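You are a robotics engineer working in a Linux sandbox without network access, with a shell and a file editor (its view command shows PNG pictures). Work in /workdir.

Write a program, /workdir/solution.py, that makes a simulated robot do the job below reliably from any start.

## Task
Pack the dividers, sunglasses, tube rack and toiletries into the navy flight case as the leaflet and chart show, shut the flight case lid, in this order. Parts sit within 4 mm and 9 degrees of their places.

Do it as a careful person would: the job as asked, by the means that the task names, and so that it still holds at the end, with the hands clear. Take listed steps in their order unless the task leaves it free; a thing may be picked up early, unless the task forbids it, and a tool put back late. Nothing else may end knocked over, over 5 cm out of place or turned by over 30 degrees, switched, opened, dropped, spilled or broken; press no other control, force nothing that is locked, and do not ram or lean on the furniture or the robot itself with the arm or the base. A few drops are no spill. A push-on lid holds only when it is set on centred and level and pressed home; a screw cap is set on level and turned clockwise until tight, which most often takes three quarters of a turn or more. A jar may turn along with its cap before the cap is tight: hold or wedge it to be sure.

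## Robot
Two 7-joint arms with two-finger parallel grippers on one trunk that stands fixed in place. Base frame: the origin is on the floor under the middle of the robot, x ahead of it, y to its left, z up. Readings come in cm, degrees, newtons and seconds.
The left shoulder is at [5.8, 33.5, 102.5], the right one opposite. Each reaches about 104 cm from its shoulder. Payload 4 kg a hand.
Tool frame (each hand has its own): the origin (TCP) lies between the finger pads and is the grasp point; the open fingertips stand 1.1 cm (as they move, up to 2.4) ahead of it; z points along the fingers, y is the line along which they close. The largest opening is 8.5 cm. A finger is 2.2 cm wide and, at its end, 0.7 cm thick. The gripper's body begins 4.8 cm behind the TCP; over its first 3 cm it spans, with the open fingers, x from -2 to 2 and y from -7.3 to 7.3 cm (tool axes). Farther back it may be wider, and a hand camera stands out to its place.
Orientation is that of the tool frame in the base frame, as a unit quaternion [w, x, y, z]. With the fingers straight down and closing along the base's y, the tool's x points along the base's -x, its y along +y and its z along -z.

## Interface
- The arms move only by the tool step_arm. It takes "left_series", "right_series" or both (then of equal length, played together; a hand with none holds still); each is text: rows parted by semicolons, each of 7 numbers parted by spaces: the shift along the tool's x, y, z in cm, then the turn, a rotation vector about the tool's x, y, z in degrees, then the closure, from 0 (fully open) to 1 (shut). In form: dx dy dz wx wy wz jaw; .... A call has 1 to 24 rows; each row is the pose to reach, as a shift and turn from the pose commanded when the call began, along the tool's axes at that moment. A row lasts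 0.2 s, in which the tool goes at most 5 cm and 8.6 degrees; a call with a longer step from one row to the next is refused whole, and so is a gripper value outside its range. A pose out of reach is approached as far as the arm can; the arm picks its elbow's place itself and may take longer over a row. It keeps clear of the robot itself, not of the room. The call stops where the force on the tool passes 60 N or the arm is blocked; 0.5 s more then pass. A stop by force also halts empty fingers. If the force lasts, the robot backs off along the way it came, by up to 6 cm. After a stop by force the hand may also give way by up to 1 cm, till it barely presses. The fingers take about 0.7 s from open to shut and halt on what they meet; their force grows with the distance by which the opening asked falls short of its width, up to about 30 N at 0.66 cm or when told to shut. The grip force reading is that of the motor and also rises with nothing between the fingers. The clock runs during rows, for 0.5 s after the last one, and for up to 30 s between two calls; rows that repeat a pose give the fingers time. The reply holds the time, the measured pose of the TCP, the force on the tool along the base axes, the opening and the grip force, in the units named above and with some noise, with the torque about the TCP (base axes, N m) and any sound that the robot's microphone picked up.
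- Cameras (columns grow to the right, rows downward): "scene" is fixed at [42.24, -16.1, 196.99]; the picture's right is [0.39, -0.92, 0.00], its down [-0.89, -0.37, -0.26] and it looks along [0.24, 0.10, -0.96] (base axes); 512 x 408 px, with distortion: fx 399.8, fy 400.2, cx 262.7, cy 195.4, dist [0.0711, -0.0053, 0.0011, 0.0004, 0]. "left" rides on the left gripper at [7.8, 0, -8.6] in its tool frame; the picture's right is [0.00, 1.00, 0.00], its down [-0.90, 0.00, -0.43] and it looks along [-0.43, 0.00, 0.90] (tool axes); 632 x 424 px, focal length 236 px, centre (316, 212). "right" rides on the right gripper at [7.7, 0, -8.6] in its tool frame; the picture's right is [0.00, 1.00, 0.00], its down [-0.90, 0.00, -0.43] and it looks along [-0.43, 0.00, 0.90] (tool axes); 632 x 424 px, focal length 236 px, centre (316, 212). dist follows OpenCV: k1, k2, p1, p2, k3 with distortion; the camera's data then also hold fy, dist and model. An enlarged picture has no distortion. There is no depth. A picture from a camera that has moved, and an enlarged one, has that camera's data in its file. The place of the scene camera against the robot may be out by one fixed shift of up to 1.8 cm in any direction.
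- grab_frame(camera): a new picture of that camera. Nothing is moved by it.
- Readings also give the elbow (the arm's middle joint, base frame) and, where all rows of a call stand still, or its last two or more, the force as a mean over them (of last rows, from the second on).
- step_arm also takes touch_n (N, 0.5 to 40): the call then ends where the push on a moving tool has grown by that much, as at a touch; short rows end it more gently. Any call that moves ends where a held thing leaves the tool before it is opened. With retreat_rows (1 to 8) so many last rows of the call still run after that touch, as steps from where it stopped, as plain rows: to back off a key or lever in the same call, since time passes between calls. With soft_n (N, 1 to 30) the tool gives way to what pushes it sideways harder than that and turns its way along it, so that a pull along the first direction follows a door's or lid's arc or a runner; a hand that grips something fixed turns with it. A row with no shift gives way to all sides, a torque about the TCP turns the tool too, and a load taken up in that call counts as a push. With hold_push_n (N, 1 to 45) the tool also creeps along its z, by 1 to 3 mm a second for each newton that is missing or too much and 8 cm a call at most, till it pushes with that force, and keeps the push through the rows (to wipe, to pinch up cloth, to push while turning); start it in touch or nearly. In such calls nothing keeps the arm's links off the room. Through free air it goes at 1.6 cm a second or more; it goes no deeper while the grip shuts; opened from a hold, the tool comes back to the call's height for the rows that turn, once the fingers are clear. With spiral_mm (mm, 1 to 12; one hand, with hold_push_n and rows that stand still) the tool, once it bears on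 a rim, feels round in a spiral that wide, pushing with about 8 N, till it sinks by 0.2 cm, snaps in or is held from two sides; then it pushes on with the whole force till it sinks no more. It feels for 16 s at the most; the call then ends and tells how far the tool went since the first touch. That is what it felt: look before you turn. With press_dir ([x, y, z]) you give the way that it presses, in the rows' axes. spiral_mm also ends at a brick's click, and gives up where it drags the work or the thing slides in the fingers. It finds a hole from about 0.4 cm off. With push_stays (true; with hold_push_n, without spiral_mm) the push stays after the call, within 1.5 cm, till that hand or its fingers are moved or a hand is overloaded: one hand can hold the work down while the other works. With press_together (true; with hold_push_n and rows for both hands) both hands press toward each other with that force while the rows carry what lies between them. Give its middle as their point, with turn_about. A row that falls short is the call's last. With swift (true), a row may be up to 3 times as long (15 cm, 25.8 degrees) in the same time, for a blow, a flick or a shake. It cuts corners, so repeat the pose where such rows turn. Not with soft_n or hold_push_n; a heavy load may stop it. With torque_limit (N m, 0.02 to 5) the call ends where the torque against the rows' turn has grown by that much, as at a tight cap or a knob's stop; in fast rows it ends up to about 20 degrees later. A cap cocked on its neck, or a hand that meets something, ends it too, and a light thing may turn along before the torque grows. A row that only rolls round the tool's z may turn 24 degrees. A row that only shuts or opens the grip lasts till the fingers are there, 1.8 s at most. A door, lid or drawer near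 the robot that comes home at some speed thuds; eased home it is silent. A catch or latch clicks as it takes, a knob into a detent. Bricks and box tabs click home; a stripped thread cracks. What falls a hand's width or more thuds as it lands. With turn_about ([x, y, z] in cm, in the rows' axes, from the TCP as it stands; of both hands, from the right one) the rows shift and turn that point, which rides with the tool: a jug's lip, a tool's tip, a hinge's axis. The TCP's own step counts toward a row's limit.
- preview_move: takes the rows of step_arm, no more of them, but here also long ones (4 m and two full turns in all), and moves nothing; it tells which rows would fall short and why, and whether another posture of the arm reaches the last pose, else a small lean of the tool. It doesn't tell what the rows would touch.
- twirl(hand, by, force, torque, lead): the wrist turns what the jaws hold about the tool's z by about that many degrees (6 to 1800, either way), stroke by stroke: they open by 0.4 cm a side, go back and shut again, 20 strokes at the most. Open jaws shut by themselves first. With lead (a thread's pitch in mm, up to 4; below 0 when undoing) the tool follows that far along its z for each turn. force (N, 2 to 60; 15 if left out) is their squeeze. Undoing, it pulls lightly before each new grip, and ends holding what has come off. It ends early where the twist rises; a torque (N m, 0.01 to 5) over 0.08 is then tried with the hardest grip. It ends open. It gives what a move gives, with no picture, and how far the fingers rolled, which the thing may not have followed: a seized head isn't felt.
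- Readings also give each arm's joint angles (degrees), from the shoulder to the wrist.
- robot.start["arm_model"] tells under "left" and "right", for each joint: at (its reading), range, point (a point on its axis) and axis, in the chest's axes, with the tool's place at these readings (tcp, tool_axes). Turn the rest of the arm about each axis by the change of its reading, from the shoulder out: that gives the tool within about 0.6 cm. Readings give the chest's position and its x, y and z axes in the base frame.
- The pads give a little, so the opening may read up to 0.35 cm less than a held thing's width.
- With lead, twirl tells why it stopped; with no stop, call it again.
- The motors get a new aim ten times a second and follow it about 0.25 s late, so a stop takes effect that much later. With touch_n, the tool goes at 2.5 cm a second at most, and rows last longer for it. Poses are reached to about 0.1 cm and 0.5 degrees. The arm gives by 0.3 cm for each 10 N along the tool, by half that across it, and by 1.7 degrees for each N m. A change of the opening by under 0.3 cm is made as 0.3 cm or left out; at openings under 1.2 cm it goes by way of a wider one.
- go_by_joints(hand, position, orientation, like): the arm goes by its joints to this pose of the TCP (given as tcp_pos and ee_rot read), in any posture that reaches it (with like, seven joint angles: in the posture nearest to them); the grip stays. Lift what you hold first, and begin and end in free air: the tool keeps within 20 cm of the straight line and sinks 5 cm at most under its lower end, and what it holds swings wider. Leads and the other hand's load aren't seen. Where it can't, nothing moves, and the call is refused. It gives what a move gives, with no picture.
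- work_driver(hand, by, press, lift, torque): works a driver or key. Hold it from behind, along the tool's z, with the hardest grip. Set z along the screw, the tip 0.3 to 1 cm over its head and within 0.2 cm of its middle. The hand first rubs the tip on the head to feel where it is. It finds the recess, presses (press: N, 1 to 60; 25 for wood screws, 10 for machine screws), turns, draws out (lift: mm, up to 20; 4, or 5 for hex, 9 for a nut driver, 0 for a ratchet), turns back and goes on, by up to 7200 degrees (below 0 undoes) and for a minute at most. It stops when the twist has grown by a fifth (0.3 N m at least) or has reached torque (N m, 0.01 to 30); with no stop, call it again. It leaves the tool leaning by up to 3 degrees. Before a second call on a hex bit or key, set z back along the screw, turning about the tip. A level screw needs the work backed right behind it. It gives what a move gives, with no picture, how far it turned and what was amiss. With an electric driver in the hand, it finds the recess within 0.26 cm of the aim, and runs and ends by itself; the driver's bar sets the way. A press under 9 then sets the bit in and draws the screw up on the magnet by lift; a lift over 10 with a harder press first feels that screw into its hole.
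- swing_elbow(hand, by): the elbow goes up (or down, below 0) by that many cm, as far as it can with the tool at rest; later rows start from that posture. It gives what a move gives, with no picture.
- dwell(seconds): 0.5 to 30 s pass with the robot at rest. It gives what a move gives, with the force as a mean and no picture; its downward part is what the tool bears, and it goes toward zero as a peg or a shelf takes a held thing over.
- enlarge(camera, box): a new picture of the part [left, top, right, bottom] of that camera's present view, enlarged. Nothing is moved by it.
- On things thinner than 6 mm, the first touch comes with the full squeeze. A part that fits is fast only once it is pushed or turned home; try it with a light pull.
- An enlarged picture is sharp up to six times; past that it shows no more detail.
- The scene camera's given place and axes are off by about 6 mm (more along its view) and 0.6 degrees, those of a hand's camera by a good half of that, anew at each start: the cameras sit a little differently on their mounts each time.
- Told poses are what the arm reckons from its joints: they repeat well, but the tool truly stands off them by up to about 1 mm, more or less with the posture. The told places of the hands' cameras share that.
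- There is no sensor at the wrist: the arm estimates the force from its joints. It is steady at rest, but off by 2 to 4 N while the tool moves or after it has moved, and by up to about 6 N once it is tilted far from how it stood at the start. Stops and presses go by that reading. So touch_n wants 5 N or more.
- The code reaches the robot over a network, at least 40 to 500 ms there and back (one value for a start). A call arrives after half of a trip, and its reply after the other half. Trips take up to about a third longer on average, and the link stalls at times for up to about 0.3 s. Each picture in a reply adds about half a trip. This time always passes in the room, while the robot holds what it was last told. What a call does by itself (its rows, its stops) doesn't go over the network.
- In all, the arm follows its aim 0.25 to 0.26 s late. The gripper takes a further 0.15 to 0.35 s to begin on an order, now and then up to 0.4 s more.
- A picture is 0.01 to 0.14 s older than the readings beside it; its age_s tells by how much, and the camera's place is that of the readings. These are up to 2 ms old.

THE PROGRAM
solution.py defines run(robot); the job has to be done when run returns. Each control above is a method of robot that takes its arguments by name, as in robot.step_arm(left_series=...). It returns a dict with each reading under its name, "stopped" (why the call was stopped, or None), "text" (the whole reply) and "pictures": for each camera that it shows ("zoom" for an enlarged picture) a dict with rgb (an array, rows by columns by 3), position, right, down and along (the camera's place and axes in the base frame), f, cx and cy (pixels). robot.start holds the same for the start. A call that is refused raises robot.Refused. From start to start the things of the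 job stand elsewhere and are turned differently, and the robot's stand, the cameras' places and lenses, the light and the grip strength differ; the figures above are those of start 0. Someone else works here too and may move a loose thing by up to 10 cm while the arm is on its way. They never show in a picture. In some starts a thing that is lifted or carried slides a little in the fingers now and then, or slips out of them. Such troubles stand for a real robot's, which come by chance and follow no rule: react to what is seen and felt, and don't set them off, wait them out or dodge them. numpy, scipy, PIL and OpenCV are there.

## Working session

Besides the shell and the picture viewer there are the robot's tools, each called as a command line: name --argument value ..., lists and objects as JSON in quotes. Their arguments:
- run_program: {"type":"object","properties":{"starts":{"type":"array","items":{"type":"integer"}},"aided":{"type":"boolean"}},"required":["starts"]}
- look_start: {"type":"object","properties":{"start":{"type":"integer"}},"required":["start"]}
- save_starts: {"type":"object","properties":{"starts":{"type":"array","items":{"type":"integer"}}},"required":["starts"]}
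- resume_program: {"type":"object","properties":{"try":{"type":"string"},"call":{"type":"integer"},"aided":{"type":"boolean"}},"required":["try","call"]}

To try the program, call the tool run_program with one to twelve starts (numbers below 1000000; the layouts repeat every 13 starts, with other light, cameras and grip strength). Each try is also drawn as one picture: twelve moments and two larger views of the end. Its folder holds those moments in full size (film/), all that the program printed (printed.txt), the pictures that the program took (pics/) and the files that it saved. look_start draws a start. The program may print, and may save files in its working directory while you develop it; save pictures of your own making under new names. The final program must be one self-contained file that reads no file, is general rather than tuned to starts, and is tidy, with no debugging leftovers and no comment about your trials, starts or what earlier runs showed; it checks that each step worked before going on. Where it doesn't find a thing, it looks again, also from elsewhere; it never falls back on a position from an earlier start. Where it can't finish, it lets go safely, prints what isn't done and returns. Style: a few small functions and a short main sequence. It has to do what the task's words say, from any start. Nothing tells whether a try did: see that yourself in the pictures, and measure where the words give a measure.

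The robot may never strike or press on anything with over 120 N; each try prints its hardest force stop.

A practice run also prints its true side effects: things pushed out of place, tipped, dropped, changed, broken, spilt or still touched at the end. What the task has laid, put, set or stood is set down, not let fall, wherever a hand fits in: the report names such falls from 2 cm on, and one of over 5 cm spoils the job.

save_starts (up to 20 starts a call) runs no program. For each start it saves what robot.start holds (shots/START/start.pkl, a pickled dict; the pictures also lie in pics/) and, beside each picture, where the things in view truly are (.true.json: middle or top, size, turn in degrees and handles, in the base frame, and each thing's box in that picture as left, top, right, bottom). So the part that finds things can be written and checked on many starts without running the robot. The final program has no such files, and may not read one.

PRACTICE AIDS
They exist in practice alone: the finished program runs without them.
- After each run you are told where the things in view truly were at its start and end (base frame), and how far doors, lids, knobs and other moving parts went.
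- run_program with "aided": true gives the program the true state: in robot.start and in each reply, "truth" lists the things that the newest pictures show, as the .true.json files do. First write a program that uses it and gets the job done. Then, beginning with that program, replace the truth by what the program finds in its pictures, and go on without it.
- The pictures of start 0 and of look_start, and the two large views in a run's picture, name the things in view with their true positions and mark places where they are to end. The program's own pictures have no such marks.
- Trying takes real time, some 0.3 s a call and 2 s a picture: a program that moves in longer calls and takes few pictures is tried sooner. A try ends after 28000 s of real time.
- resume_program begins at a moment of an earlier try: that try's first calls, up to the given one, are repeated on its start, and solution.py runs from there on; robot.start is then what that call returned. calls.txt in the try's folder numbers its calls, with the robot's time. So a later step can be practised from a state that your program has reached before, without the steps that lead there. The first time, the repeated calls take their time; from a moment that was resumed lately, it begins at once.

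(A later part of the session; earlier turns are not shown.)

```bash
cd /workdir; cat src/e_arm.py src/f_plan.py
```

```text
from d_parts import *
# ---------------------------------------------------------------- the arms


def clearance(side, tool, width, obstacles, load=NOTHING):
    """The least gap between the obstacles and the hand with its forearm and load; -9 out of reach."""
    joints = posture(side, tool)
    if joints is None:
        return -9.0
    body = moved(tool, np.concatenate([hand_body(width), load]))
    return min(gaps(body, obstacles).min(), gaps(arm_chain(side, joints)[1], obstacles).min() - 0.7)


def lifted(side, tool, by):
    """The tool raised, and drawn in toward the shoulder as far as its reach demands."""
    tool = raised(tool, by)
    inward = unit((shoulder(side) - tool[:3, 3]) * [1, 1, 0])
    while stretch(side, tool) > 72.5:
        tool = shifted(tool, 0.25 * inward)
    return tool


class Arm:
    """One arm with its camera. Its load is the part that it holds, and hold is that part's pose in the tool frame."""

    def __init__(self, robot, side, readings):
        self.robot, self.side, self.readings = robot, side, readings
        self.mount, self.bias = Placed(CAMERA), np.eye(4)
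        self.opening, self.load, self.hold = JAWS, None, None

    def read(self, name):
        return np.array(self.readings[f"{self.side}_{name}"], float)

    def call(self, control, **arguments):
        reply = getattr(self.robot, control)(**arguments)
        self.readings.update(reply)
        return reply

    @property
    def tool(self):
        return self.bias @ pose(self.read("tcp_pos"), Rotation.from_quat(np.roll(self.read("ee_rot"), -1)).as_matrix())

    @property
    def width(self):
        return round(float(np.clip(self.read("width"), 0, JAWS)), 1)

    @property
    def cargo(self):
        """The load's body in the tool frame."""
        return moved(self.hold, self.load.shape.body) if self.load else NOTHING

    @property
    def body(self):
        return np.concatenate([moved(self.tool, hand_body(self.width)), arm_chain(self.side, self.read("joint angles"))[1]])

    def play(self, poses, **options):
        """One call through these poses; tells whether it ran to its end."""
        steps = [offset(np.eye(4), inv(self.tool) @ T) for T in poses]
        rows = ";".join(" ".join(f"{value:.3f}" for value in (*step, 1 - self.opening / JAWS)) for step in steps)
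        return not self.call("step_arm", **{f"{self.side}_series": rows}, **options)["stopped"]

    def move(self, target, stride=2.0, **options):
        """Goes straight to a pose; tells whether nothing stopped it."""
        while True:
            count = int(np.ceil(max(apart(self.tool, target) / [stride, min(3 * stride, 7)]) + 1e-6))
            ran = self.play(between(self.tool, target, count)[:24], **options)
            if count <= 24 or not ran:
                return ran

    def set_jaws(self, opening):
        self.opening = float(np.clip(opening, 0, JAWS))
        self.play([self.tool])

    def swing_gap(self, start, end, obstacles):
        """The least gap to the obstacles while the joints go from one posture to another."""
        body, least = np.concatenate([hand_body(self.width), self.cargo]), 3.0
        for joints in np.linspace(start, end, 2 + int(abs(end - start) @ [1.2, 1.2, 1, 1, 0.6, 0.6, 0.2] / 3))[::-1]:
            tool, forearm = arm_chain(self.side, joints)
            least = min(least, gaps(np.concatenate([moved(tool, body), forearm]), obstacles).min())
            if least < 0:
                break
        return least

    def routes(self, target, obstacles, waypoints):
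        """Lists of postures that lead to a tool pose clear of the obstacles, shortest first."""
        start, end = self.read("joint angles"), posture(self.side, target)
        if end is None:
            raise Trouble(f"the {self.side} arm cannot reach there")
        wanted = min(1.5, 0.7 * self.swing_gap(start, start, obstacles), 0.7 * self.swing_gap(end, end, obstacles))
        firsts, lasts = ([lifted(self.side, T, 5), lifted(self.side, T, 12), T @ pose(-10 * UP), shifted(T, (-12, 0, 4))] for T in (self.tool, target))
        choices = [[None] + [posture(self.side, T) for T in poses] for poses in (firsts, waypoints, lasts)]
        routes = {tuple(tuple(q) for q in (start, *vias, end) if q is not None) for vias in itertools.product(*choices)}
        clear = lru_cache(None)(lambda a, b: self.swing_gap(np.array(a), np.array(b), obstacles) >= wanted)
        self.why=(wanted,self.swing_gap(start, start, obstacles),self.swing_gap(end, end, obstacles))
        for route in sorted(routes, key=lambda route: (abs(np.diff(route, axis=0)).max(1) + 25).sum()):
            if all(clear(a, b) for a, b in zip(route, route[1:])):
                yield np.array(route)

    def travel(self, target, obstacles, waypoints):
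        """Goes by the joints to a tool pose in free air."""
        self.bias = np.eye(4)
        for attempt in range(4):
            route = next(itertools.islice(self.routes(target, obstacles, waypoints), attempt, None), None)
            if route is None:
                break
            legs = [q for a, b in zip(route, route[1:]) for q in np.linspace(a, b, 2 + int(abs(b - a).max() / 60))[1:]]
            try:
                for k, joints in enumerate(legs, 1):
                    T = target if k == len(legs) else arm_chain(self.side, joints)[0]
                    orientation = np.roll(Rotation.from_matrix(T[:3, :3]).as_quat(), 1)
                    reply = self.call("go_by_joints", hand=self.side, position=T[:3, 3].tolist(), orientation=orientation.tolist(), like=joints.tolist())
                    if reply["stopped"]:
                        raise Trouble(f"the {self.side} arm was stopped on its way: {reply['stopped']}")
                return
            except self.robot.Refused as e:
                note('refused',e)
                continue
        raise Trouble(f"the {self.side} arm finds no clear way {self.why}")

    def pictures(self, boxes, others):
        """Views of these parts of the camera's field, all from one stand."""
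        stand, hands = Placed(self.tool), np.concatenate([self.body[:12], others])
        shots = [self.call("enlarge", camera=self.side, box=[float(edge) for edge in box])["pictures"]["zoom"] for box in boxes]
        return [View(shot, stand, self.mount, hands) for shot in shots]

    def frame(self, points):
        """The part of the camera's field that holds these points."""
        local = apply(inv(self.tool @ self.mount.pose), points)
        pixels = np.clip(local[:, :2] / np.maximum(local[:, 2:], 1) * FOCAL + FIELD / 2, 0, FIELD)
        half = FIELD / 2 * np.clip(((np.ptp(pixels, axis=0) + 16) / FIELD).max(), 1 / 6, 1)
        middle = np.clip((pixels.min(0) + pixels.max(0)) / 2, half, FIELD - half)
        return np.r_[middle - half, middle + half]
FOCAL, FIELD = 236.0, np.array([632.0, 424.0])
def note(*a): print(*[np.round(x,2) if isinstance(x,(np.ndarray,float,np.floating)) else x for x in a],flush=True)
from e_arm import *
# ---------------------------------------------------------------- planning

NEVER = float("inf")


class Grip:
    """A way to hold a part: the tool's pose in the part's frame, the width there, and how poor a hold it is."""

    def __init__(self, tool, width, cost=0.0):
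        self.tool, self.width, self.cost = tool, width, cost
        self.point = apply(tool, (fingertip(width) - 0.9) * UP)


def grips(part):
    """Each spot is (cost, middle of the pads' contact, turn of a hand that comes from above and closes along y, width)."""
    top, plain, sideways = part.shape.corners[:, 2].max(), np.eye(3), turn("z", 90)
    lying = [turn("x", 90), turn("x", -90)]
    if part.kind == "divider":
        spots = [(0, (0, 0, 2.0), plain, 1.1)] + [(0.8, (x, 0, 2.4), plain, 1.1) for x in (3, -3)]
        spots += [(1, (x, 0.4 * axes[1, 2], 1.5), axes, 3.0) for x in (0, 4, -4) for axes in lying]
    elif part.kind == "sunglasses":
        spots = [(0.3 * abs(x), (x, -0.025, z), plain, 2.05) for x, z in ((0, 3.8), (3.2, 3.8), (-3.2, 3.2))]
        spots += [(1, (x, y, 2.5), axes, 5.0) for x in (3.39, -3.39) for y, axes in zip((-0.5, 0.0), lying)]
    elif part.kind == "rack":
        spots = [(0, (0, 0, 3.0), plain, 0.72), (0.4, (0, 0, 3.5), plain, 0.72)]
    elif part.kind == "tube":
        spots = [(0, (0, 0, top - 1.6), plain, 1.2), (1.0, (0, 0, top - 3.6), sideways, 2.9), (2.5, (0, 0, 1.2), sideways, 2.4)]
    elif part.kind == "bottle":
        radius, neck = part.shape.body[1, 4, 0], 2 * part.shape.body[0, 4, 2]
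        spots = [(0, (0, 0, top - 1.2), plain, 2 * radius)] if radius == 1.2 else [(0, (0, 0, neck - 1.3), plain, 2.4), (0.5, (0, 0, top - 0.6), plain, 2 * radius)]
    else:
        x, y = 2 * part.shape.corners[:, :2].max(0)
        sides = [(plain, y)] + [(sideways, x)] * (part.kind == "plug")
        spots = [(cost, (0, 0, top + 0.9 - bite), axes, width) for cost, bite in ((0, 1.6), (0.3, 1.1), (0.9, 0.7)) for axes, width in sides]
    tilts = (0, 8, 16, 25, 35, 45, 55, 65, 75, 85) if top > 3.7 or part.kind == "divider" else (0, 8, 16, 25, 35, 45)
    return [Grip(pose(point, axes @ tool_axes(tilt, 0, roll)) @ pose((0.9 - fingertip(width)) * UP), round(width, 2), cost)
            for cost, point, axes, width in spots for tilt in sorted({*tilts, *(-t for t in tilts)})
            for roll in ((0, 180) if part.twin == 360 else (0,))]


def twins(part, T):
    return np.array([T @ pose(axes=turn("z", yaw)) for yaw in range(0, 360, part.twin or 12)])


def strain(side, tools):
    """How awkward tool poses are for an arm."""
    tilt, length = np.degrees(np.arccos(np.clip(-tools[..., 2, 2], -1, 1))), stretch(side, tools)
    return np.where((length < 73.1) & (tilt < 105), (tilt / 50) ** 2 + 0.4 * np.maximum(length - 71, 0), NEVER)


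def cheapest(candidates, examine, bound=NEVER):
    """Of candidates (least cost, item) the cheapest, where examine(item, budget) gives (further cost, result)."""
    best = None
    for cost, item in sorted((candidate for candidate in candidates if candidate[0] < bound), key=lambda candidate: candidate[0]):
        if cost >= bound - 0.02:
            break
        further, result = examine(item, bound - cost)
        if cost + further < bound:
            bound, best = cost + further, result
    return (NEVER if best is None else bound), best


def pick_poses(side, part, T, grip):
    """(cost, tool pose) for taking a part from a pose. A long part may be taken askew: it turns to suit the pads."""
    point, yields = apply(T, grip.point), [(0.0, np.eye(3))]
    if part.kind in ("divider", "sunglasses"):
        upright = grip.width < 2.5
        leans = (0, 6, 12, 18, 24, 30, 36) if upright else (0, 5, 10, 15, 20)
        yields = [(abs(lean) / (8 if upright else 3) + abs(yaw) / 8, turn("z", yaw) @ T[:3, :3] @ turn("x", lean) @ T[:3, :3].T)
                  for lean in {*leans, *(-a for a in leans)} for yaw in ((0,) if upright else (0, 12, -12, 24, -24))]
    elif part.kind == "tube" and grip.width < 2:
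        yields = [(abs(yaw) / 15, turn("z", yaw)) for yaw in (0, 15, -15, 30, -30)]
    tools = np.array([turned @ grip.tool for turned in twins(part, T)])
    point = np.array([apply(turned, grip.point) for turned in twins(part, T)])
    out = []
    for cost, axes in yields:
        askew = tools.copy()
        askew[:, :3, :3], askew[:, :3, 3] = axes @ tools[:, :3, :3], point + (tools[:, :3, 3] - point) @ axes.T
        out += [(cost + extra, tool) for extra, tool in zip(strain(side, askew), askew) if extra < NEVER]
    return out


def pick_gap(side, part, T, grip, tool, obstacles):
    """(cost, (tool pose, opening)) for the way in along the fingers and the first lift."""
    gap = min(clearance(side, tool, grip.width, obstacles), 1.2)
    if gap < 0.1 or posture(side, lifted(side, tool, 3)) is None or clearance(side, tool @ pose(-STAND_OFF * UP), JAWS, obstacles) < -1:
        return NEVER, None
    own, options = moved(T, part.shape.body), []
    for opening in {round(min(grip.width + extra, JAWS), 1) for extra in (0.9, 1.5, 2.3, 3.5)}:
        hands = np.concatenate([moved(tool @ pose(-back * UP), hand_body(opening)) for back in (0, 2, 4.5, STAND_OFF)])
        options.append((min(gaps(hands, obstacles).min(), gaps(hands, own).min() + 0.3, gap) - 0.01 * opening, opening))
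    gap, opening = max(options)
    return (2.5 * (1.2 - gap) ** 2 if gap > 0.1 else NEVER), (tool, opening)
STAND_OFF=7.0


def put_poses(side, part, T, grip, packing):
    """(cost, tool pose) for setting a part down at a pose. In the case it may lean a little, or be let go just short."""
    eases = [(0.0, np.eye(4))]
    if packing and part.kind in ("divider", "sunglasses"):
        eases += [(2 + abs(lean) / 2, pose(UP) @ pose(axes=turn("x", lean)) @ pose(-UP)) for a in ((2,) if part.kind == "divider" else (3, 6)) for lean in (a, -a)]
    if packing:
        shorts = {"sunglasses": (0.4, 0.8, 1.2), "plug": (0.3, 0.6), "pot": (0.3, 0.6)}.get(part.kind, ())
        eases += [(cost + 1.5 * short, raised(ease, short)) for cost, ease in eases for short in shorts]
    tools = np.array([turned @ ease @ grip.tool for _, ease in eases for turned in twins(part, T)])
    costs = np.repeat([cost for cost, _ in eases], len(tools) // len(eases)) + strain(side, tools)
    return [(cost, tool) for cost, tool in zip(costs, tools) if cost < NEVER]


def put_gap(side, grip, tool, obstacles, entry):
    """(cost, tool pose) for the way down from the height of entry, and out again with the jaws eased."""
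    opening = round(grip.width + 0.5, 1)
    gap = clearance(side, tool, opening, obstacles)
    if gap > -0.4:
        gap = min(gap, clearance(side, raised(tool, entry + 0.4), opening, obstacles), clearance(side, lifted(side, tool, entry + 3), opening, obstacles))
    return (4 * max(0.7 - gap, 0) ** 2 if gap > -0.4 else NEVER), tool


class Planner:
    """Works out how the hands can bring one part from where it is to its place."""

    def __init__(self, part, goal, obstacles, spots):
        self.part, self.goal, self.obstacles, self.spots = part, goal, obstacles, spots
        self.grips = grips(part)

    @lru_cache(None)
    def poses(self, side, grip, at, taking):
        T = self.part.pose if at == "here" else self.goal if at == "goal" else self.stages[at]
        options = pick_poses(side, self.part, T, grip) if taking else put_poses(side, self.part, T, grip, at == "goal")
        return T, options, min([cost for cost, _ in options], default=NEVER)

    @lru_cache(None)
    def take(self, side, grip, at):
        """(cost, (tool pose, opening)) for taking the part."""
        T, options, _ = self.poses(side, grip, at, True)
        return cheapest(options, lambda tool, _: pick_gap(side, self.part, T, grip, tool, self.obstacles[side]))

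    @lru_cache(None)
    def put(self, side, grip, at):
        """(cost, tool pose) for setting the part down."""
        entry = ENTRY[self.part.kind] if at == "goal" else 0.5
        return cheapest(self.poses(side, grip, at, False)[1], lambda tool, _: put_gap(side, grip, tool, self.obstacles[side], entry))

    @lru_cache(None)
    def carry(self, start, end, bound=NEVER):
        """(cost, (side, grip)) for bringing the part from one resting place to another in a single hold."""
        def least(side, grip):
            return self.poses(side, grip, start, True)[2] + self.poses(side, grip, end, False)[2]

        def examine(item, budget):
            cost = self.put(*item, end)[0]
            return (cost + self.take(*item, start)[0] if cost < NEVER else cost) - least(*item), item
        return cheapest([(grip.cost + least(side, grip), (side, grip)) for side in SIDES for grip in self.grips], examine, bound)

    @cached_property
    def stages(self):
        """Upright poses on the bare table from which the part can be taken afresh."""
        yaws = np.arange(0, self.part.twin or 1, 45)
        return [pose(spot, turn("z", yaw)) for spot in self.spots for yaw in yaws]

    def stage(self, first_leg):
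        """(cost, stage) for going by way of the table, where first_leg(stage) is the cost of getting there."""
        best = NEVER, None
        for at in range(len(self.stages)):
            cost = first_leg(at)
            if cost < best[0] - DETOUR:
                best = min(best, (cost + self.carry(at, "goal", 12)[0] + DETOUR, at), key=lambda option: option[0])
            if best[0] < DETOUR + 6 + 0.5 * at:
                break
        return best

    def deliver(self, side, grip):
        """(cost, where to set the part down) from a hold."""
        direct = self.put(side, grip, "goal")[0], "goal"
        return direct if direct[0] < DETOUR + 2 else min(direct, self.stage(lambda at: self.put(side, grip, at)[0]), key=lambda option: option[0])

    def hand_over(self, side, grip):
        """(cost, (the other hand's grip, the part's pose in the air)) for passing the part on."""
        other, giver = OTHER[side], moved(grip.tool, hand_body(round(min(grip.width + 1.2, JAWS), 1)))

        def examine(taken, budget):
            gap = min(gaps(moved(taken.tool @ pose(-back * UP), hand_body(round(taken.width + 2.3, 1))), giver).min() for back in (0, 3, 7))
            if gap < 0.8:
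                return NEVER, None
            cost, meeting = cheapest(zip(strain(side, MEETINGS @ grip.tool) + strain(other, MEETINGS @ taken.tool), MEETINGS), lambda T, _: meet(T, taken))
            return (NEVER, None) if meeting is None else (max(2 - gap, 0) + 0.3 * cost + self.deliver(other, taken)[0], (taken, meeting))

        def meet(T, taken):
            joints = posture(side, T @ grip.tool)
            if joints is None or clearance(side, T @ grip.tool, grip.width, self.obstacles[None]) < 2:
                return NEVER, None
            obstacles = np.concatenate([self.obstacles[None], arm_chain(side, joints)[1]])
            return (0 if min(clearance(other, T @ taken.tool @ pose(-back * UP), JAWS, obstacles) for back in (0, STAND_OFF)) > 2 else NEVER), T

        options = [(taken.cost + min(self.poses(other, taken, "goal", False)[2], DETOUR), taken) for taken in self.grips if taken.width < 2.5]
        return cheapest(options, examine)

    def first_hold(self):
        """The hand and the grip to begin with."""
        cost, hold = self.carry("here", "goal")
        if cost > DETOUR + 4:
            staged, at = self.stage(lambda at: self.carry("here", at, 16)[0])
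            hold = self.carry("here", at, 16)[1] if staged < cost else hold
        if hold is None and self.part.kind in ("divider", "sunglasses"):
            takes = sorted(((self.take(side, grip, "here")[0] + grip.cost, side, grip) for side in SIDES for grip in self.grips), key=lambda take: take[0])
            hold = next(((side, grip) for cost, side, grip in takes if cost < NEVER and self.hand_over(side, grip)[1]), None)
        if hold is None:
            raise Trouble(f"no hand can take the {self.part.name}")
        return hold
DETOUR=4.0
OTHER={'left':'right','right':'left'}
ENTRY={'divider':3.4,'sunglasses':3.4,'rack':3.4,'tube':1.5,'bottle':1.5,'plug':.9,'pot':.9}
MEETINGS=np.array([pose((58,y,100),turn('z',yaw)@turn('x',roll)) for y in (0,12,-12) for yaw in range(0,360,30) for roll in range(0,360,30)])
```

```bash
cd /workdir; cat src/g_bench.py src/h_work.py; cat dev/show.py dev/off.py dev/truth.py dev/t_list.py
```

```text
from f_plan import *
import time
# ---------------------------------------------------------------- the work place

STATIONS = [(50, 8, 102, 30, 0, 0), (60, 18, 102, 10, 0, 80), (72, 30, 106, 28, -10, -20), (66, 46, 100, 35, -70, -80), (50, 38, 102, 30, 0, 0)]
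TILES = [(0, 0, 316, 212), (316, 0, 632, 212), (0, 190, 316, 402), (316, 190, 632, 402)]
WELL_SEEN = {"divider": 0.45, "sunglasses": 0.5, "rack": 0.6, "tube": 0.35, "bottle": 0.45, "plug": 0.3, "pot": 0.33}


def station(side, x, y, z, tilt, heading, roll):
    """A tool pose given for the left arm, mirrored for the right one."""
    s = SIDES[side]
    return pose((x, s * y, z), tool_axes(tilt, s * heading, s * roll))


class Bench:
    """The robot's arms and all that is known of the table."""

    def __init__(self, robot):
        readings = dict(robot.start)
        self.arms = {side: Arm(robot, side, readings) for side in SIDES}
        self.case, self.lid = Placed(None, case_shape()), Placed(None, lid_shape())
        self.parts, self.packed = packing_list(), []
        self.walls = np.concatenate([block(40, 150, -99, 99, 0, 90), block(79, 150, -99, 99, 0, 100)])
        self.bare = np.zeros((0, 3))

    @property
    def level(self):
        return self.case.pose[2, 3]

    def holder(self, part):
        return self.case if part.holder == "case" else next(other for other in self.parts if other.kind == "rack")

    def goal(self, part):
        return self.holder(part).pose @ part.place

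    def things(self, *without):
        return bodies([thing for thing in [self.case, self.lid] + self.parts if thing not in without])

    def obstacles(self, arm, *without):
        return np.concatenate([self.walls, self.things(arm.load, *without), self.arms[OTHER[arm.side]].body])

    def rest(self, side):
        """Where an idle hand waits, with its camera on the case."""
        y = 0 if self.case.pose is None else np.clip(self.case.pose[1, 3], -10, 10)
        return shifted(station(side, 46, 32, 102, 55, -50, -50), [0, y, 0])

    def travel(self, arm, target):
        waypoints = [station(arm.side, 55, y, 104, 25, 0, 0) for y in (30, 5)]
        arm.travel(target, self.obstacles(arm), waypoints)

    def park(self, arm):
        if apart(arm.tool, self.rest(arm.side))[0] > 2:
            self.travel(arm, self.rest(arm.side))
        if arm.opening and not arm.load:
            arm.set_jaws(0)

    def look(self, points):
        """A close view of these points from each camera that has them before it."""
        views = []
        for side, arm in self.arms.items():
            local = apply(inv(arm.tool @ arm.mount.pose), points.mean(0))
            if (abs(local[:2]) * FOCAL < local[2] * FIELD / 2).all():
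                views += arm.pictures([arm.frame(points)], self.arms[OTHER[side]].body)
        return views

    def tour(self):
        """Views of the whole table, taken by each empty hand in turn."""
        views = []
        for side, arm in self.arms.items():
            self.park(self.arms[OTHER[side]])
            arm.set_jaws(0)
            own = []
            for place in STATIONS:
                self.travel(arm, station(side, *place))
                own += arm.pictures(TILES, self.arms[OTHER[side]].body)
            arm.mount.wood = wood_shade(own)
            self.park(arm)
            views += own + arm.pictures(TILES[:2] + [(200, 70, 432, 226)], self.arms[OTHER[side]].body)
        return views

    def find_case(self, views):
        """Finds the case with its open lid, and by it how the cameras sit on the hands."""
        votes = Votes(views, (40, -50, 66), (105, 50, 106), 1.2, NOTHING)
        matches = votes.matches(open_case_shape(), [pose((0, 0, z), turn("z", yaw)) for z in np.arange(68, 80, 1.2) for yaw in range(-60, 61, 6)])
        results = []
        for _, T in matches[:3]:
            self.case.pose = T
            seen = fit([self.case], views[::2] + views[1::4], springs(self.case, FLAT), (1.5, 1.2, 1.0, 0.7, 0.5, 0.3), NOTHING)
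            results.append((seen[self.case][0], self.case.pose))
        self.case.pose = max(results, key=lambda result: result[0])[1]
        quality = self.refine([], views)[self.case][0]
        note('case',quality,self.case.pose[:3,3],[round(float(r[0]),2) for r in results])
        if quality < 0.4:
            raise Trouble("the open case is not to be seen")

    def refine(self, parts, views):
        """Fits the case, these parts and the cameras' places to all the views together."""
        free = springs(self.case, FLAT)
        for arm in self.arms.values():
            free |= springs(arm.mount, [0.35] * 3 + [0.4] * 3)
        for view in views:
            free |= springs(view.stand, [0.04] * 3 + [0.05] * 3)
        for part in parts:
            free |= springs(part, LOOSE)
        seen = fit([self.case] + parts, views, free, (0.5, 0.4, 0.3, 0.2, 0.1, 0.1), self.things(self.case, *parts))
        self.lid.pose = lid_pose(self.case.pose, LID_OPEN)
        return seen

    def find_parts(self, views, fallen):
        """Searches the views for the parts whose poses are not known."""
        lost = [part for part in self.parts if part.pose is None]
        votes = Votes(views, (44, -62, self.level + 0.2), (104, 58, self.level + 9.5), 0.4, self.things())
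        found = []
        for shape, part in {part.shape: part for part in lost}.items():
            matches = votes.matches(shape, part.stances(self.level + 0.2, fallen))
            fits = best_fits(shape, matches, views, self.things(), LOOSE, 24 if shape.radius > 7 else 6)
            found += [(quality - WELL_SEEN[part.kind], shape, T) for quality, T in fits]
        for margin, shape, T in sorted(found, key=lambda result: -result[0]):
            part = next((part for part in lost if part.shape is shape and part.pose is None), None)
            if part and margin > 0 and gaps(moved(T, shape.body), bodies(self.parts)).min() > -0.6:
                part.pose = T
                note('  found',part.name,margin+WELL_SEEN[part.kind],apply(T,shape.centre))
        wood = votes.shares[:2, 0].sum(0).reshape(votes.size[:2]) > 50
        room = cv2.distanceTransform(np.pad(cv2.medianBlur(wood.astype(np.uint8), 5), 1), cv2.DIST_L2, 5)[1:-1, 1:-1] * votes.step
        return np.c_[votes.low[:2] + votes.step * np.argwhere(room > 0), room[room > 0]][::7]

    def survey(self):
        """Looks the table over and brings all poses up to date."""
        views, first = self.tour(), self.case.pose is None
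        if getattr(self,'keep',None): self.keep(views)
        if first:
            self.find_case(views)
        for part in self.parts:
            if part.pose is not None and part not in self.packed:
                if fit([part], views, springs(part, LOOSE), COARSE[2:], self.things(part))[part][0] < WELL_SEEN[part.kind]:
                    part.pose = None
        self.bare = self.find_parts(views, not first)
        self.refine([part for part in self.parts if part.pose is not None and part not in self.packed], views)
        if any(part.pose is None for part in self.parts):
            self.find_parts(views, True)
        self.walls = np.concatenate([block(0, 150, -99, 99, 0, self.level), block(0, 150, -99, -61, 0, self.level + 15)])
        note('missing',[p.name for p in self.parts if p.pose is None],'case',self.case.pose[:3,3],*[offset(CAMERA,a.mount.pose).round(2) for a in self.arms.values()])

    def spots(self, part):
        """Places on the bare table with room for a part, the handiest first."""
        room = np.minimum(self.bare[:, 2], 4 + part.shape.radius)
        worth = room - 0.12 * np.hypot(2 * (self.bare[:, 0] - 64), self.bare[:, 1] - self.case.pose[1, 3])
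        spots, others = [], self.things(part)
        for x, y, room in self.bare[np.argsort(-worth)]:
            spot = np.array([x, y, self.level])
            if room > np.linalg.norm(part.shape.corners[:, :2], axis=1).max() + 0.5 and all(np.linalg.norm(spot - other) > 8 for other in spots):
                if gaps(moved(pose(spot), drum(part.shape.radius, 0, 5)), others).min() > 0.5:
                    spots.append(spot)
            if len(spots) == 5:
                break
        return spots

    def planner(self, part):
        fixed = np.concatenate([self.walls, self.things(part)])
        obstacles = {side: np.concatenate([fixed, moved(self.rest(OTHER[side]), hand_body(0.0))]) for side in SIDES}
        return Planner(part, self.goal(part), obstacles | {None: fixed}, self.spots(part))
from g_bench import *
# ---------------------------------------------------------------- handling
DEBUG=lambda *a,**k:None
STAND = [0.1] * 3 + [0.1] * 3


def outline(thing, T=None):
    return apply(thing.pose if T is None else T, thing.shape.corners)


def confirm(bench, part):
    """Looks whether a resting part is still where it was seen, and corrects its pose."""
    views, before = bench.look(outline(part)), part.pose
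    free = springs(part, [0.4, 0.4, 0.15, 1.5, 1.5, 5] if part.pose[2, 2] > 0.9 else [0.2] * 3 + [3] * 3)
    for view in views:
        free |= springs(view.stand, [0.05] * 6)
    quality, length = fit([part], views, free, COARSE[1:], bench.things(part))[part]
    note('  confirm',quality,length,offset(before,part.pose),DEBUG('confirm',[part],views,bench.things(part)))
    return quality > 0.75 * WELL_SEEN[part.kind]


def measure(bench, arm, leeway, holder=None, reaches=FINE, guesses=()):
    """Measures how the load sits in the hand and, given a holder, where the hand is against that."""
    part, tool = arm.load, arm.tool
    part.pose = tool @ arm.hold
    points = outline(part)
    if holder:
        foot = points[points[:, 2] < points[:, 2].min() + 4.5]
        points = np.vstack([foot + [1.2, 1.2, 0], foot - [1.2, 1.2, 0], outline(part, bench.goal(part))[:, :] * [1, 1, 0] + [1, 1, bench.level + INSERT]])
    views, things = bench.look(points), [part] + [holder] * bool(holder)
    if guesses:
        part.pose = best_fits(part.shape, [(1, tool @ hold) for hold in guesses], views, bench.things(part), leeway, 99, 0, tool)[0][1]
    free = springs(part, leeway, tool)
    for view in views:
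        free |= springs(view.stand, STAND if holder else [0.02] * 6)
    seen = fit(things, views, free, reaches, bench.things(*things))
    stand = next((view.stand.pose for view in views if view.mount is arm.mount), tool)
    note('  measure',*[np.array(seen[t]) for t in things],'hold',offset(arm.hold,inv(stand)@part.pose),'stand',offset(tool,stand)[:3],DEBUG('measure',things,views,bench.things(*things)))
    arm.bias, arm.hold = stand @ inv(tool) @ arm.bias, inv(stand) @ part.pose
    return seen[part][0]


def close_on(arm, part, grip):
    arm.set_jaws(0)
    note('  gripped',arm.read('width'),'of',grip.width,arm.read('gripper_force'),arm.read('wrist_force'))
    if arm.read("width") < min(0.4 * grip.width, grip.width - 0.5):
        raise Trouble(f"the fingers missed the {part.name}")
    arm.load, arm.hold = part, inv(grip.tool)


def pick(bench, part):
    planner = bench.planner(part)
    side, grip = planner.first_hold()
    cost, (tool, opening) = planner.take(side, grip, "here")
    note(part.name,side,'grip',grip.point,grip.width,ang(tool),'cost',cost,'opening',opening)
    arm = bench.arms[side]
    bench.park(bench.arms[OTHER[side]])
    arm.set_jaws(opening)
    bench.travel(arm, tool @ pose(-STAND_OFF * UP))
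    before = part.pose
    if not confirm(bench, part):
        raise Trouble(f"the {part.name} is not where it was")
    tool = shifted(tool, apply(part.pose @ inv(before), tool[:3, 3]) - tool[:3, 3])
    arm.move(tool @ pose(-4.5 * UP))
    if not arm.move(tool, 0.5, touch_n=8):
        note('  touched',offset(arm.tool,tool))
    close_on(arm, part, grip)
    unturned = min((inv(arm.tool) @ T for T in twins(part, part.pose)), key=lambda hold: apart(hold, arm.hold)[1])
    note('  askew',apart(arm.hold,unturned))
    arm.move(lifted(side, arm.tool, 3), 0.6)
    measure(bench, arm, [0.5, 0.3, 0.5, 5, 6, 5], guesses=[arm.hold] + between(arm.hold, unturned, 1 + int(apart(arm.hold, unturned)[1] / 6)))
    return arm


def put(bench, arm, tool, packing):
    part, side = arm.load, arm.side
    seat, entry = tool @ arm.hold, ENTRY[part.kind] if packing else 0.5
    obstacles = bench.obstacles(arm)
    above = max((lifted(side, tool, entry + by) for by in (2.5, 5, 8)), key=lambda T: min(clearance(side, T, arm.width, obstacles, arm.cargo), 1.2))
    note('  put',ang(tool),'packing',packing)
    bench.travel(arm, above)
    holder = bench.holder(part) if packing else None
    measure(bench, arm, [0.4, 0.15, 0.4, 2, 4, 2], holder, COARSE)
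    for _ in range(3):
        arm.move(raised(seat, entry + 0.4) @ inv(arm.hold), 1.0)
        measure(bench, arm, [0.1, 0.1, 0.1, 1, 1, 1], holder)
        miss = offset(arm.tool @ arm.hold, raised(seat, entry + 0.4))
        note('  miss',miss)
        if np.linalg.norm(miss[:2]) < 0.04:
            break
    arm.move(raised(seat, entry + 0.3) @ inv(arm.hold), 1.0)
    floor = bench.goal(part)[2, 3] if packing else bench.level
    ran = arm.move(raised(seat, -0.2 * (seat[2, 3] < floor + 0.1)) @ inv(arm.hold), 0.15, touch_n=6)
    short = (arm.tool @ arm.hold)[2, 3] - seat[2, 3]
    note('  down',ran,offset(seat,arm.tool@arm.hold),arm.read('wrist_force'))
    if short > 0.3:
        arm.play([arm.tool] * 4, hold_push_n=8, spiral_mm=3, press_dir=(-UP @ arm.tool[:3, :3]).tolist())
        note('  spiral',offset(seat,arm.tool@arm.hold),arm.readings['stopped'],[l for l in arm.readings['text'].split('\n') if ': ' not in l[:26]])
        ran = arm.move(raised(arm.tool,seat[2,3]-(arm.tool@arm.hold)[2,3]), 0.15, touch_n=8)
        note('  down',ran,offset(seat,arm.tool@arm.hold),arm.read('wrist_force'))
    part.pose = bench.goal(part) @ pose(axes=turn('z',round(rotvec(bench.goal(part)[:3,:3].T@seat[:3,:3])[2]/180)*180*(part.twin==180))) if packing else seat
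    arm.set_jaws(arm.width + 0.7)
    arm.load = None
    arm.move(raised(arm.tool, 2.5), 0.5)
    arm.move(lifted(side, arm.tool, 4))
    confirm(bench, part)
    note('  rests',offset(bench.goal(part),part.pose))


def hand_over(bench, giver, grip, meeting):
    part, taker = giver.load, bench.arms[OTHER[giver.side]]
    note('  hand over',grip.point,ang(meeting@inv(giver.hold)),ang(meeting@grip.tool))
    bench.travel(giver, meeting @ inv(giver.hold))
    measure(bench, giver, [0.4, 0.15, 0.4, 3, 4, 3], reaches=COARSE)
    taker.set_jaws(grip.width + 2.3)
    bench.travel(taker, part.pose @ grip.tool @ pose(-STAND_OFF * UP))
    measure(bench, giver, [0.3, 0.15, 0.3, 2, 3, 2], reaches=COARSE)
    taker.move(part.pose @ grip.tool @ pose(-4.5 * UP))
    taker.move(part.pose @ grip.tool, 0.5, touch_n=8)
    close_on(taker, part, grip)
    giver.set_jaws(giver.width + 1.4)
    giver.load = None
    giver.move(giver.tool @ pose(-STAND_OFF * UP), 1.0)
    bench.park(giver)
    measure(bench, taker, [0.4, 0.15, 0.4, 3, 4, 3], reaches=COARSE)
    return taker


def pack(bench, part):
    arm = None
    for _ in range(8):
        arm = arm or pick(bench, part)
        planner, grip = bench.planner(part), Grip(inv(arm.hold), arm.width)
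        cost, where = planner.deliver(arm.side, grip)
        if cost == NEVER:
            cost, plan = planner.hand_over(arm.side, grip)
            if plan is None: raise Trouble('no way on')
            arm = hand_over(bench, arm, *plan)
            continue
        put(bench, arm, planner.put(arm.side, grip, where)[1], where == "goal")
        if where == "goal":
            bench.packed.append(part)
            return
        arm = None
def ang(T): z=T[:3,2]; return 't%d h%d r%d'%(np.degrees(np.arccos(-z[2].clip(-1,1))),np.degrees(np.arctan2(z[1],z[0])),np.degrees(np.arctan2(T[1,0],T[0,0])))
"""show.py RUN n n n ... : overlays of debug dumps"""
from off import *
import glob
PL={p.name:p.shape for p in packing_list()}; PL['case']=SH['case']; PL['lid']=SH['lid']
def unpack(L):
    V=[]; st={}; mo={}
    for d in L:
        m=mo.setdefault(d['side'],Placed(d['mount'])); m.wood=d['wood']; m.side=d['side']
        rgb=cv2.imdecode(d['jpg'],1)[...,::-1].copy()
        v=View(dict(rgb=rgb,f=d['f'],cx=d['middle'][0],cy=d['middle'][1]),st.setdefault(d['sid'],Placed(d['stand'])),m,d['hands']); v.rgb=v.raw=rgb; v.side=d['side']; V.append(v)
    return V
def folder(r): return glob.glob('/workdir/runs/'+r.replace('_','_start') )[0]
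def dump(run,n):
    d=pickle.load(open(folder(run)+'/d%03d.pkl'%n,'rb')); T=[]
    for name,p in d['things']: t=Placed(p,PL[name]); t.name=name; T.append(t)
    return T,unpack(d['views']),d['others']
if __name__=='__main__':
    ims=[]
    for a in sys.argv[1:]:
        if '_' in a: run=a; continue
        raw=a.endswith('r'); T,V,O=dump(run,int(a.rstrip('r')))
        for v in V:
            im=draw([] if raw else T,v,O); cv2.putText(im,'%s #%s'%(run,a),(4,16),0,.55,(255,255,255),2); ims.append(im)
    tile(ims,2 if len(ims)<5 else 3 if len(ims)%3==0 else 4,'/workdir/v/a.png',1 if len(ims)<5 or len(ims)%3==0 else .75)
"""offline helpers"""
from viz import *; from truth import *; sys.path.insert(0,'/workdir/src')
from f_plan import *
NONE=np.zeros((0,5,3))
def views_of(run):
    S=load(run); M={s:Placed(CAMERA.copy()) for s in SIDES}; V=[]
    for s in S:
        r=s['reading'];sd=s['side']
        if s['name']=='full':
            w=round(r[sd+'_width'],2); st=Placed(pose(r[sd+'_tcp_pos'],rot_of(r[sd+'_ee_rot']))); st.width=w; st.told=st.pose
            cam=pose(s['position'],Rot.from_matrix(np.stack([s['right'],s['down'],s['along']],1)).as_matrix()); st.toldcam=cam
        v=View(s,st,M[sd],moved(st.pose,hand_body(w)[:12])); v.name=s['name']; v.side=sd; v.raw=s['rgb']; V.append(v)
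    for sd in SIDES: M[sd].wood=wood_shade([v for v in V if v.side==sd and v.name=='tile'])
    return V,M
def draw(things,v,others=NONE,k=1,crop=None):
    im=np.clip(v.raw[...,::-1]*1.25,0,255).astype(np.uint8); o=np.zeros(2)
    if crop:
        t=things[0]; c,z=v.project(apply(t.pose,t.shape.centre)); h=max(8,int(t.shape.radius*1.2*v.f/z)); o=np.round(c-h); k=crop/2/h
        im=cv2.warpAffine(im,np.array([[k,0,-k*o[0]+k/2-.5],[0,k,-k*o[1]+k/2-.5]]),(crop,crop),flags=cv2.INTER_CUBIC)
    elif k!=1: im=cv2.resize(im,None,fx=k,fy=k,interpolation=cv2.INTER_CUBIC)
    for t in things:
        i,_=showing(t,v,np.concatenate([others]+[x.body for x in things if x is not t])); q,_=v.project(apply(t.pose,t.shape.points[i]))
        for p in (q-o)*k-.5: cv2.circle(im,(int(p[0]*16),int(p[1]*16)),12,(255,0,255),-1,cv2.LINE_AA,4)
    return im

SH={'divider':divider_shape(),'white':sunglasses_shape('white',.8),'green':sunglasses_shape('green',.98),'yellow':sunglasses_shape('yellow',.665),'rack':rack_shape(),
 'sun':tube_shape('orange','white',8.7),'night':tube_shape('purple','plum',8.1),'foot':tube_shape('leaf','moss',8.7),'face':tube_shape('pink','white',8.1),
 'gel':bottle_shape('blue','white',5.8,.9,7.4),'perfume':bottle_shape('black','gold',4.5,1.2,7.2),'lip':bottle_shape('red','red',3.5,1.2,6.4),'eye':bottle_shape('white','teal',4.12,.78,6.),
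 'mint':pot_shape('steel','mint',2.,2.6),'ear':pot_shape('yellow','yellow',1.6,3.),'plug':plug_shape(),'case':case_shape(),'lid':lid_shape()}
def true_pose(t):
    R=turn('z',t['yaw']+(90 if t['short']=='rack' else 0)); return pose(np.array(t['centre'])-[0,0,t['size'][2]/2],R)
def eul(T): return np.r_[T[:3,3],Rot.from_matrix(T[:3,:3]).as_euler('xyz',degrees=True)]
def load_gt(k):
    g=pickle.load(open('/workdir/dev/gt.pkl','rb'))[k]; V,M=views_of(RUNS[k])
    for s in M: M[s].pose=g['mounts'][s]
    for v,p in zip(V,g['stands']): v.stand.pose=p
    P=[]
    for n,T in g['parts']: p=Placed(T,SH[n]); p.name=n; P.append(p)
    C=Placed(g['case'],SH['case']); L=Placed(lid_pose(C.pose,100),SH['lid']); C.name='case'; L.name='lid'
    return V,M,P,C,L
def labels(things,v):
    H,W=v.rgb.shape[:2]; lab=np.full((H,W),-1); own=np.full((H,W),-1); Z=np.full((H,W),500.); eye=v.camera[:3,3]
    for n,t in enumerate(things):
        e=apply(inv(t.pose),eye); f=list(t.shape.firsts)+[len(t.shape.planes)]
        for j,(col,cor) in enumerate(t.shape.pieces):
            q,z=v.project(apply(t.pose,cor))
            if z.min()<1: continue
            lo=np.maximum(q.min(0),0).astype(int); hi=np.minimum(q.max(0)+1,[W,H]).astype(int)
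            if (hi<=lo).any(): continue
            x,y=np.meshgrid(np.arange(lo[0],hi[0]),np.arange(lo[1],hi[1])); x,y=x.ravel(),y.ravel(); r=v.rays(np.c_[x,y]+.5)@t.pose[:3,:3]
            pl=t.shape.planes[f[j]:f[j+1]]; den=r@pl[:,:3].T; tt=-(pl[:,:3]@e+pl[:,3])/(den+1e-12)
            a=np.where(den<0,tt,-1).max(1); b=np.where(den>0,tt,1e4).min(1); hit=a<b
            a=a-(.25 if col=='black' and len(t.shape.pieces)>4 else .08 if col=='mint' else 0); hit&=a<Z[y,x]
            Z[y[hit],x[hit]]=a[hit]; lab[y[hit],x[hit]]=COLOURS.index(col or 'lining'); own[y[hit],x[hit]]=n
    x,y=np.meshgrid(np.arange(0,W,4),np.arange(0,H,4)); h=first_hit(eye,v.rays(np.c_[x.ravel(),y.ravel()]+2.),v.hands,.3).reshape(x.shape)<100
    h=cv2.resize(h.astype(np.uint8),(W,H),interpolation=0)>0; lab[h]=-2; own[h]=-2
    return lab,own
import json,glob,numpy as np
RUNS={0:'010_start13',1:'009_start1',10:'010_start23',**{k:'010_start%d'%k for k in (2,3,4,5,6,7,8,9,11,12)}}
SHORT={'tan divider':'divider','folded white sunglasses':'white','folded green sunglasses':'green','folded yellow sunglasses':'yellow','cream tube rack':'rack','sun cream tube':'sun','night cream tube':'night','foot cream tube':'foot','face wash tube':'face','hand gel bottle':'gel','perfume roller':'perfume','lip balm stick':'lip','eye drop bottle':'eye','mint tin':'mint','earplug pot':'ear'}
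def truth(k):
    out=[]
    for f in glob.glob(f'/workdir/shots/{k%13}/pics/*.true.json'):
        for t in json.load(open(f))['things']:
            t['short']=SHORT.get(t['name'],t['name'])
            if not any(o['name']==t['name'] and np.linalg.norm(np.subtract(o['centre'],t['centre']))<.5 for o in out): out.append(t)
    if k%13==3 and not any(t['short']=='rack' for t in out): out.append(dict(short='rack',name='cream tube rack',centre=[94.6,-3.2,76],yaw=51,tilt=0,size=[9.8,18.2,4]))
    if k%13==10 and not any(t['short']=='lip' for t in out): out.append(dict(short='lip',name='lip balm stick',centre=[94.2,-8.6,77.2],yaw=0,tilt=0,size=[2.4,2.4,6.4]))
    return out
from off import *
g=pickle.load(open('gt.pkl','rb'))
for k in range(13):
    print(k,'case',np.round(g[k]['case'][:2,3]),' '.join('%s(%.0f,%.0f,%.1f|%d%s)'%(t['short'][:4],t['centre'][0],t['centre'][1],t['centre'][2]-t['size'][2]/2,t['yaw'],'' if t['tilt']<2.5 else ' t%d'%t['tilt']) for t in sorted(truth(k),key=lambda t:t['short']) if t['short'] in SH))
print([ (t['name'],t['centre'],t['size']) for t in truth(0) if t['short'] not in SH])
```

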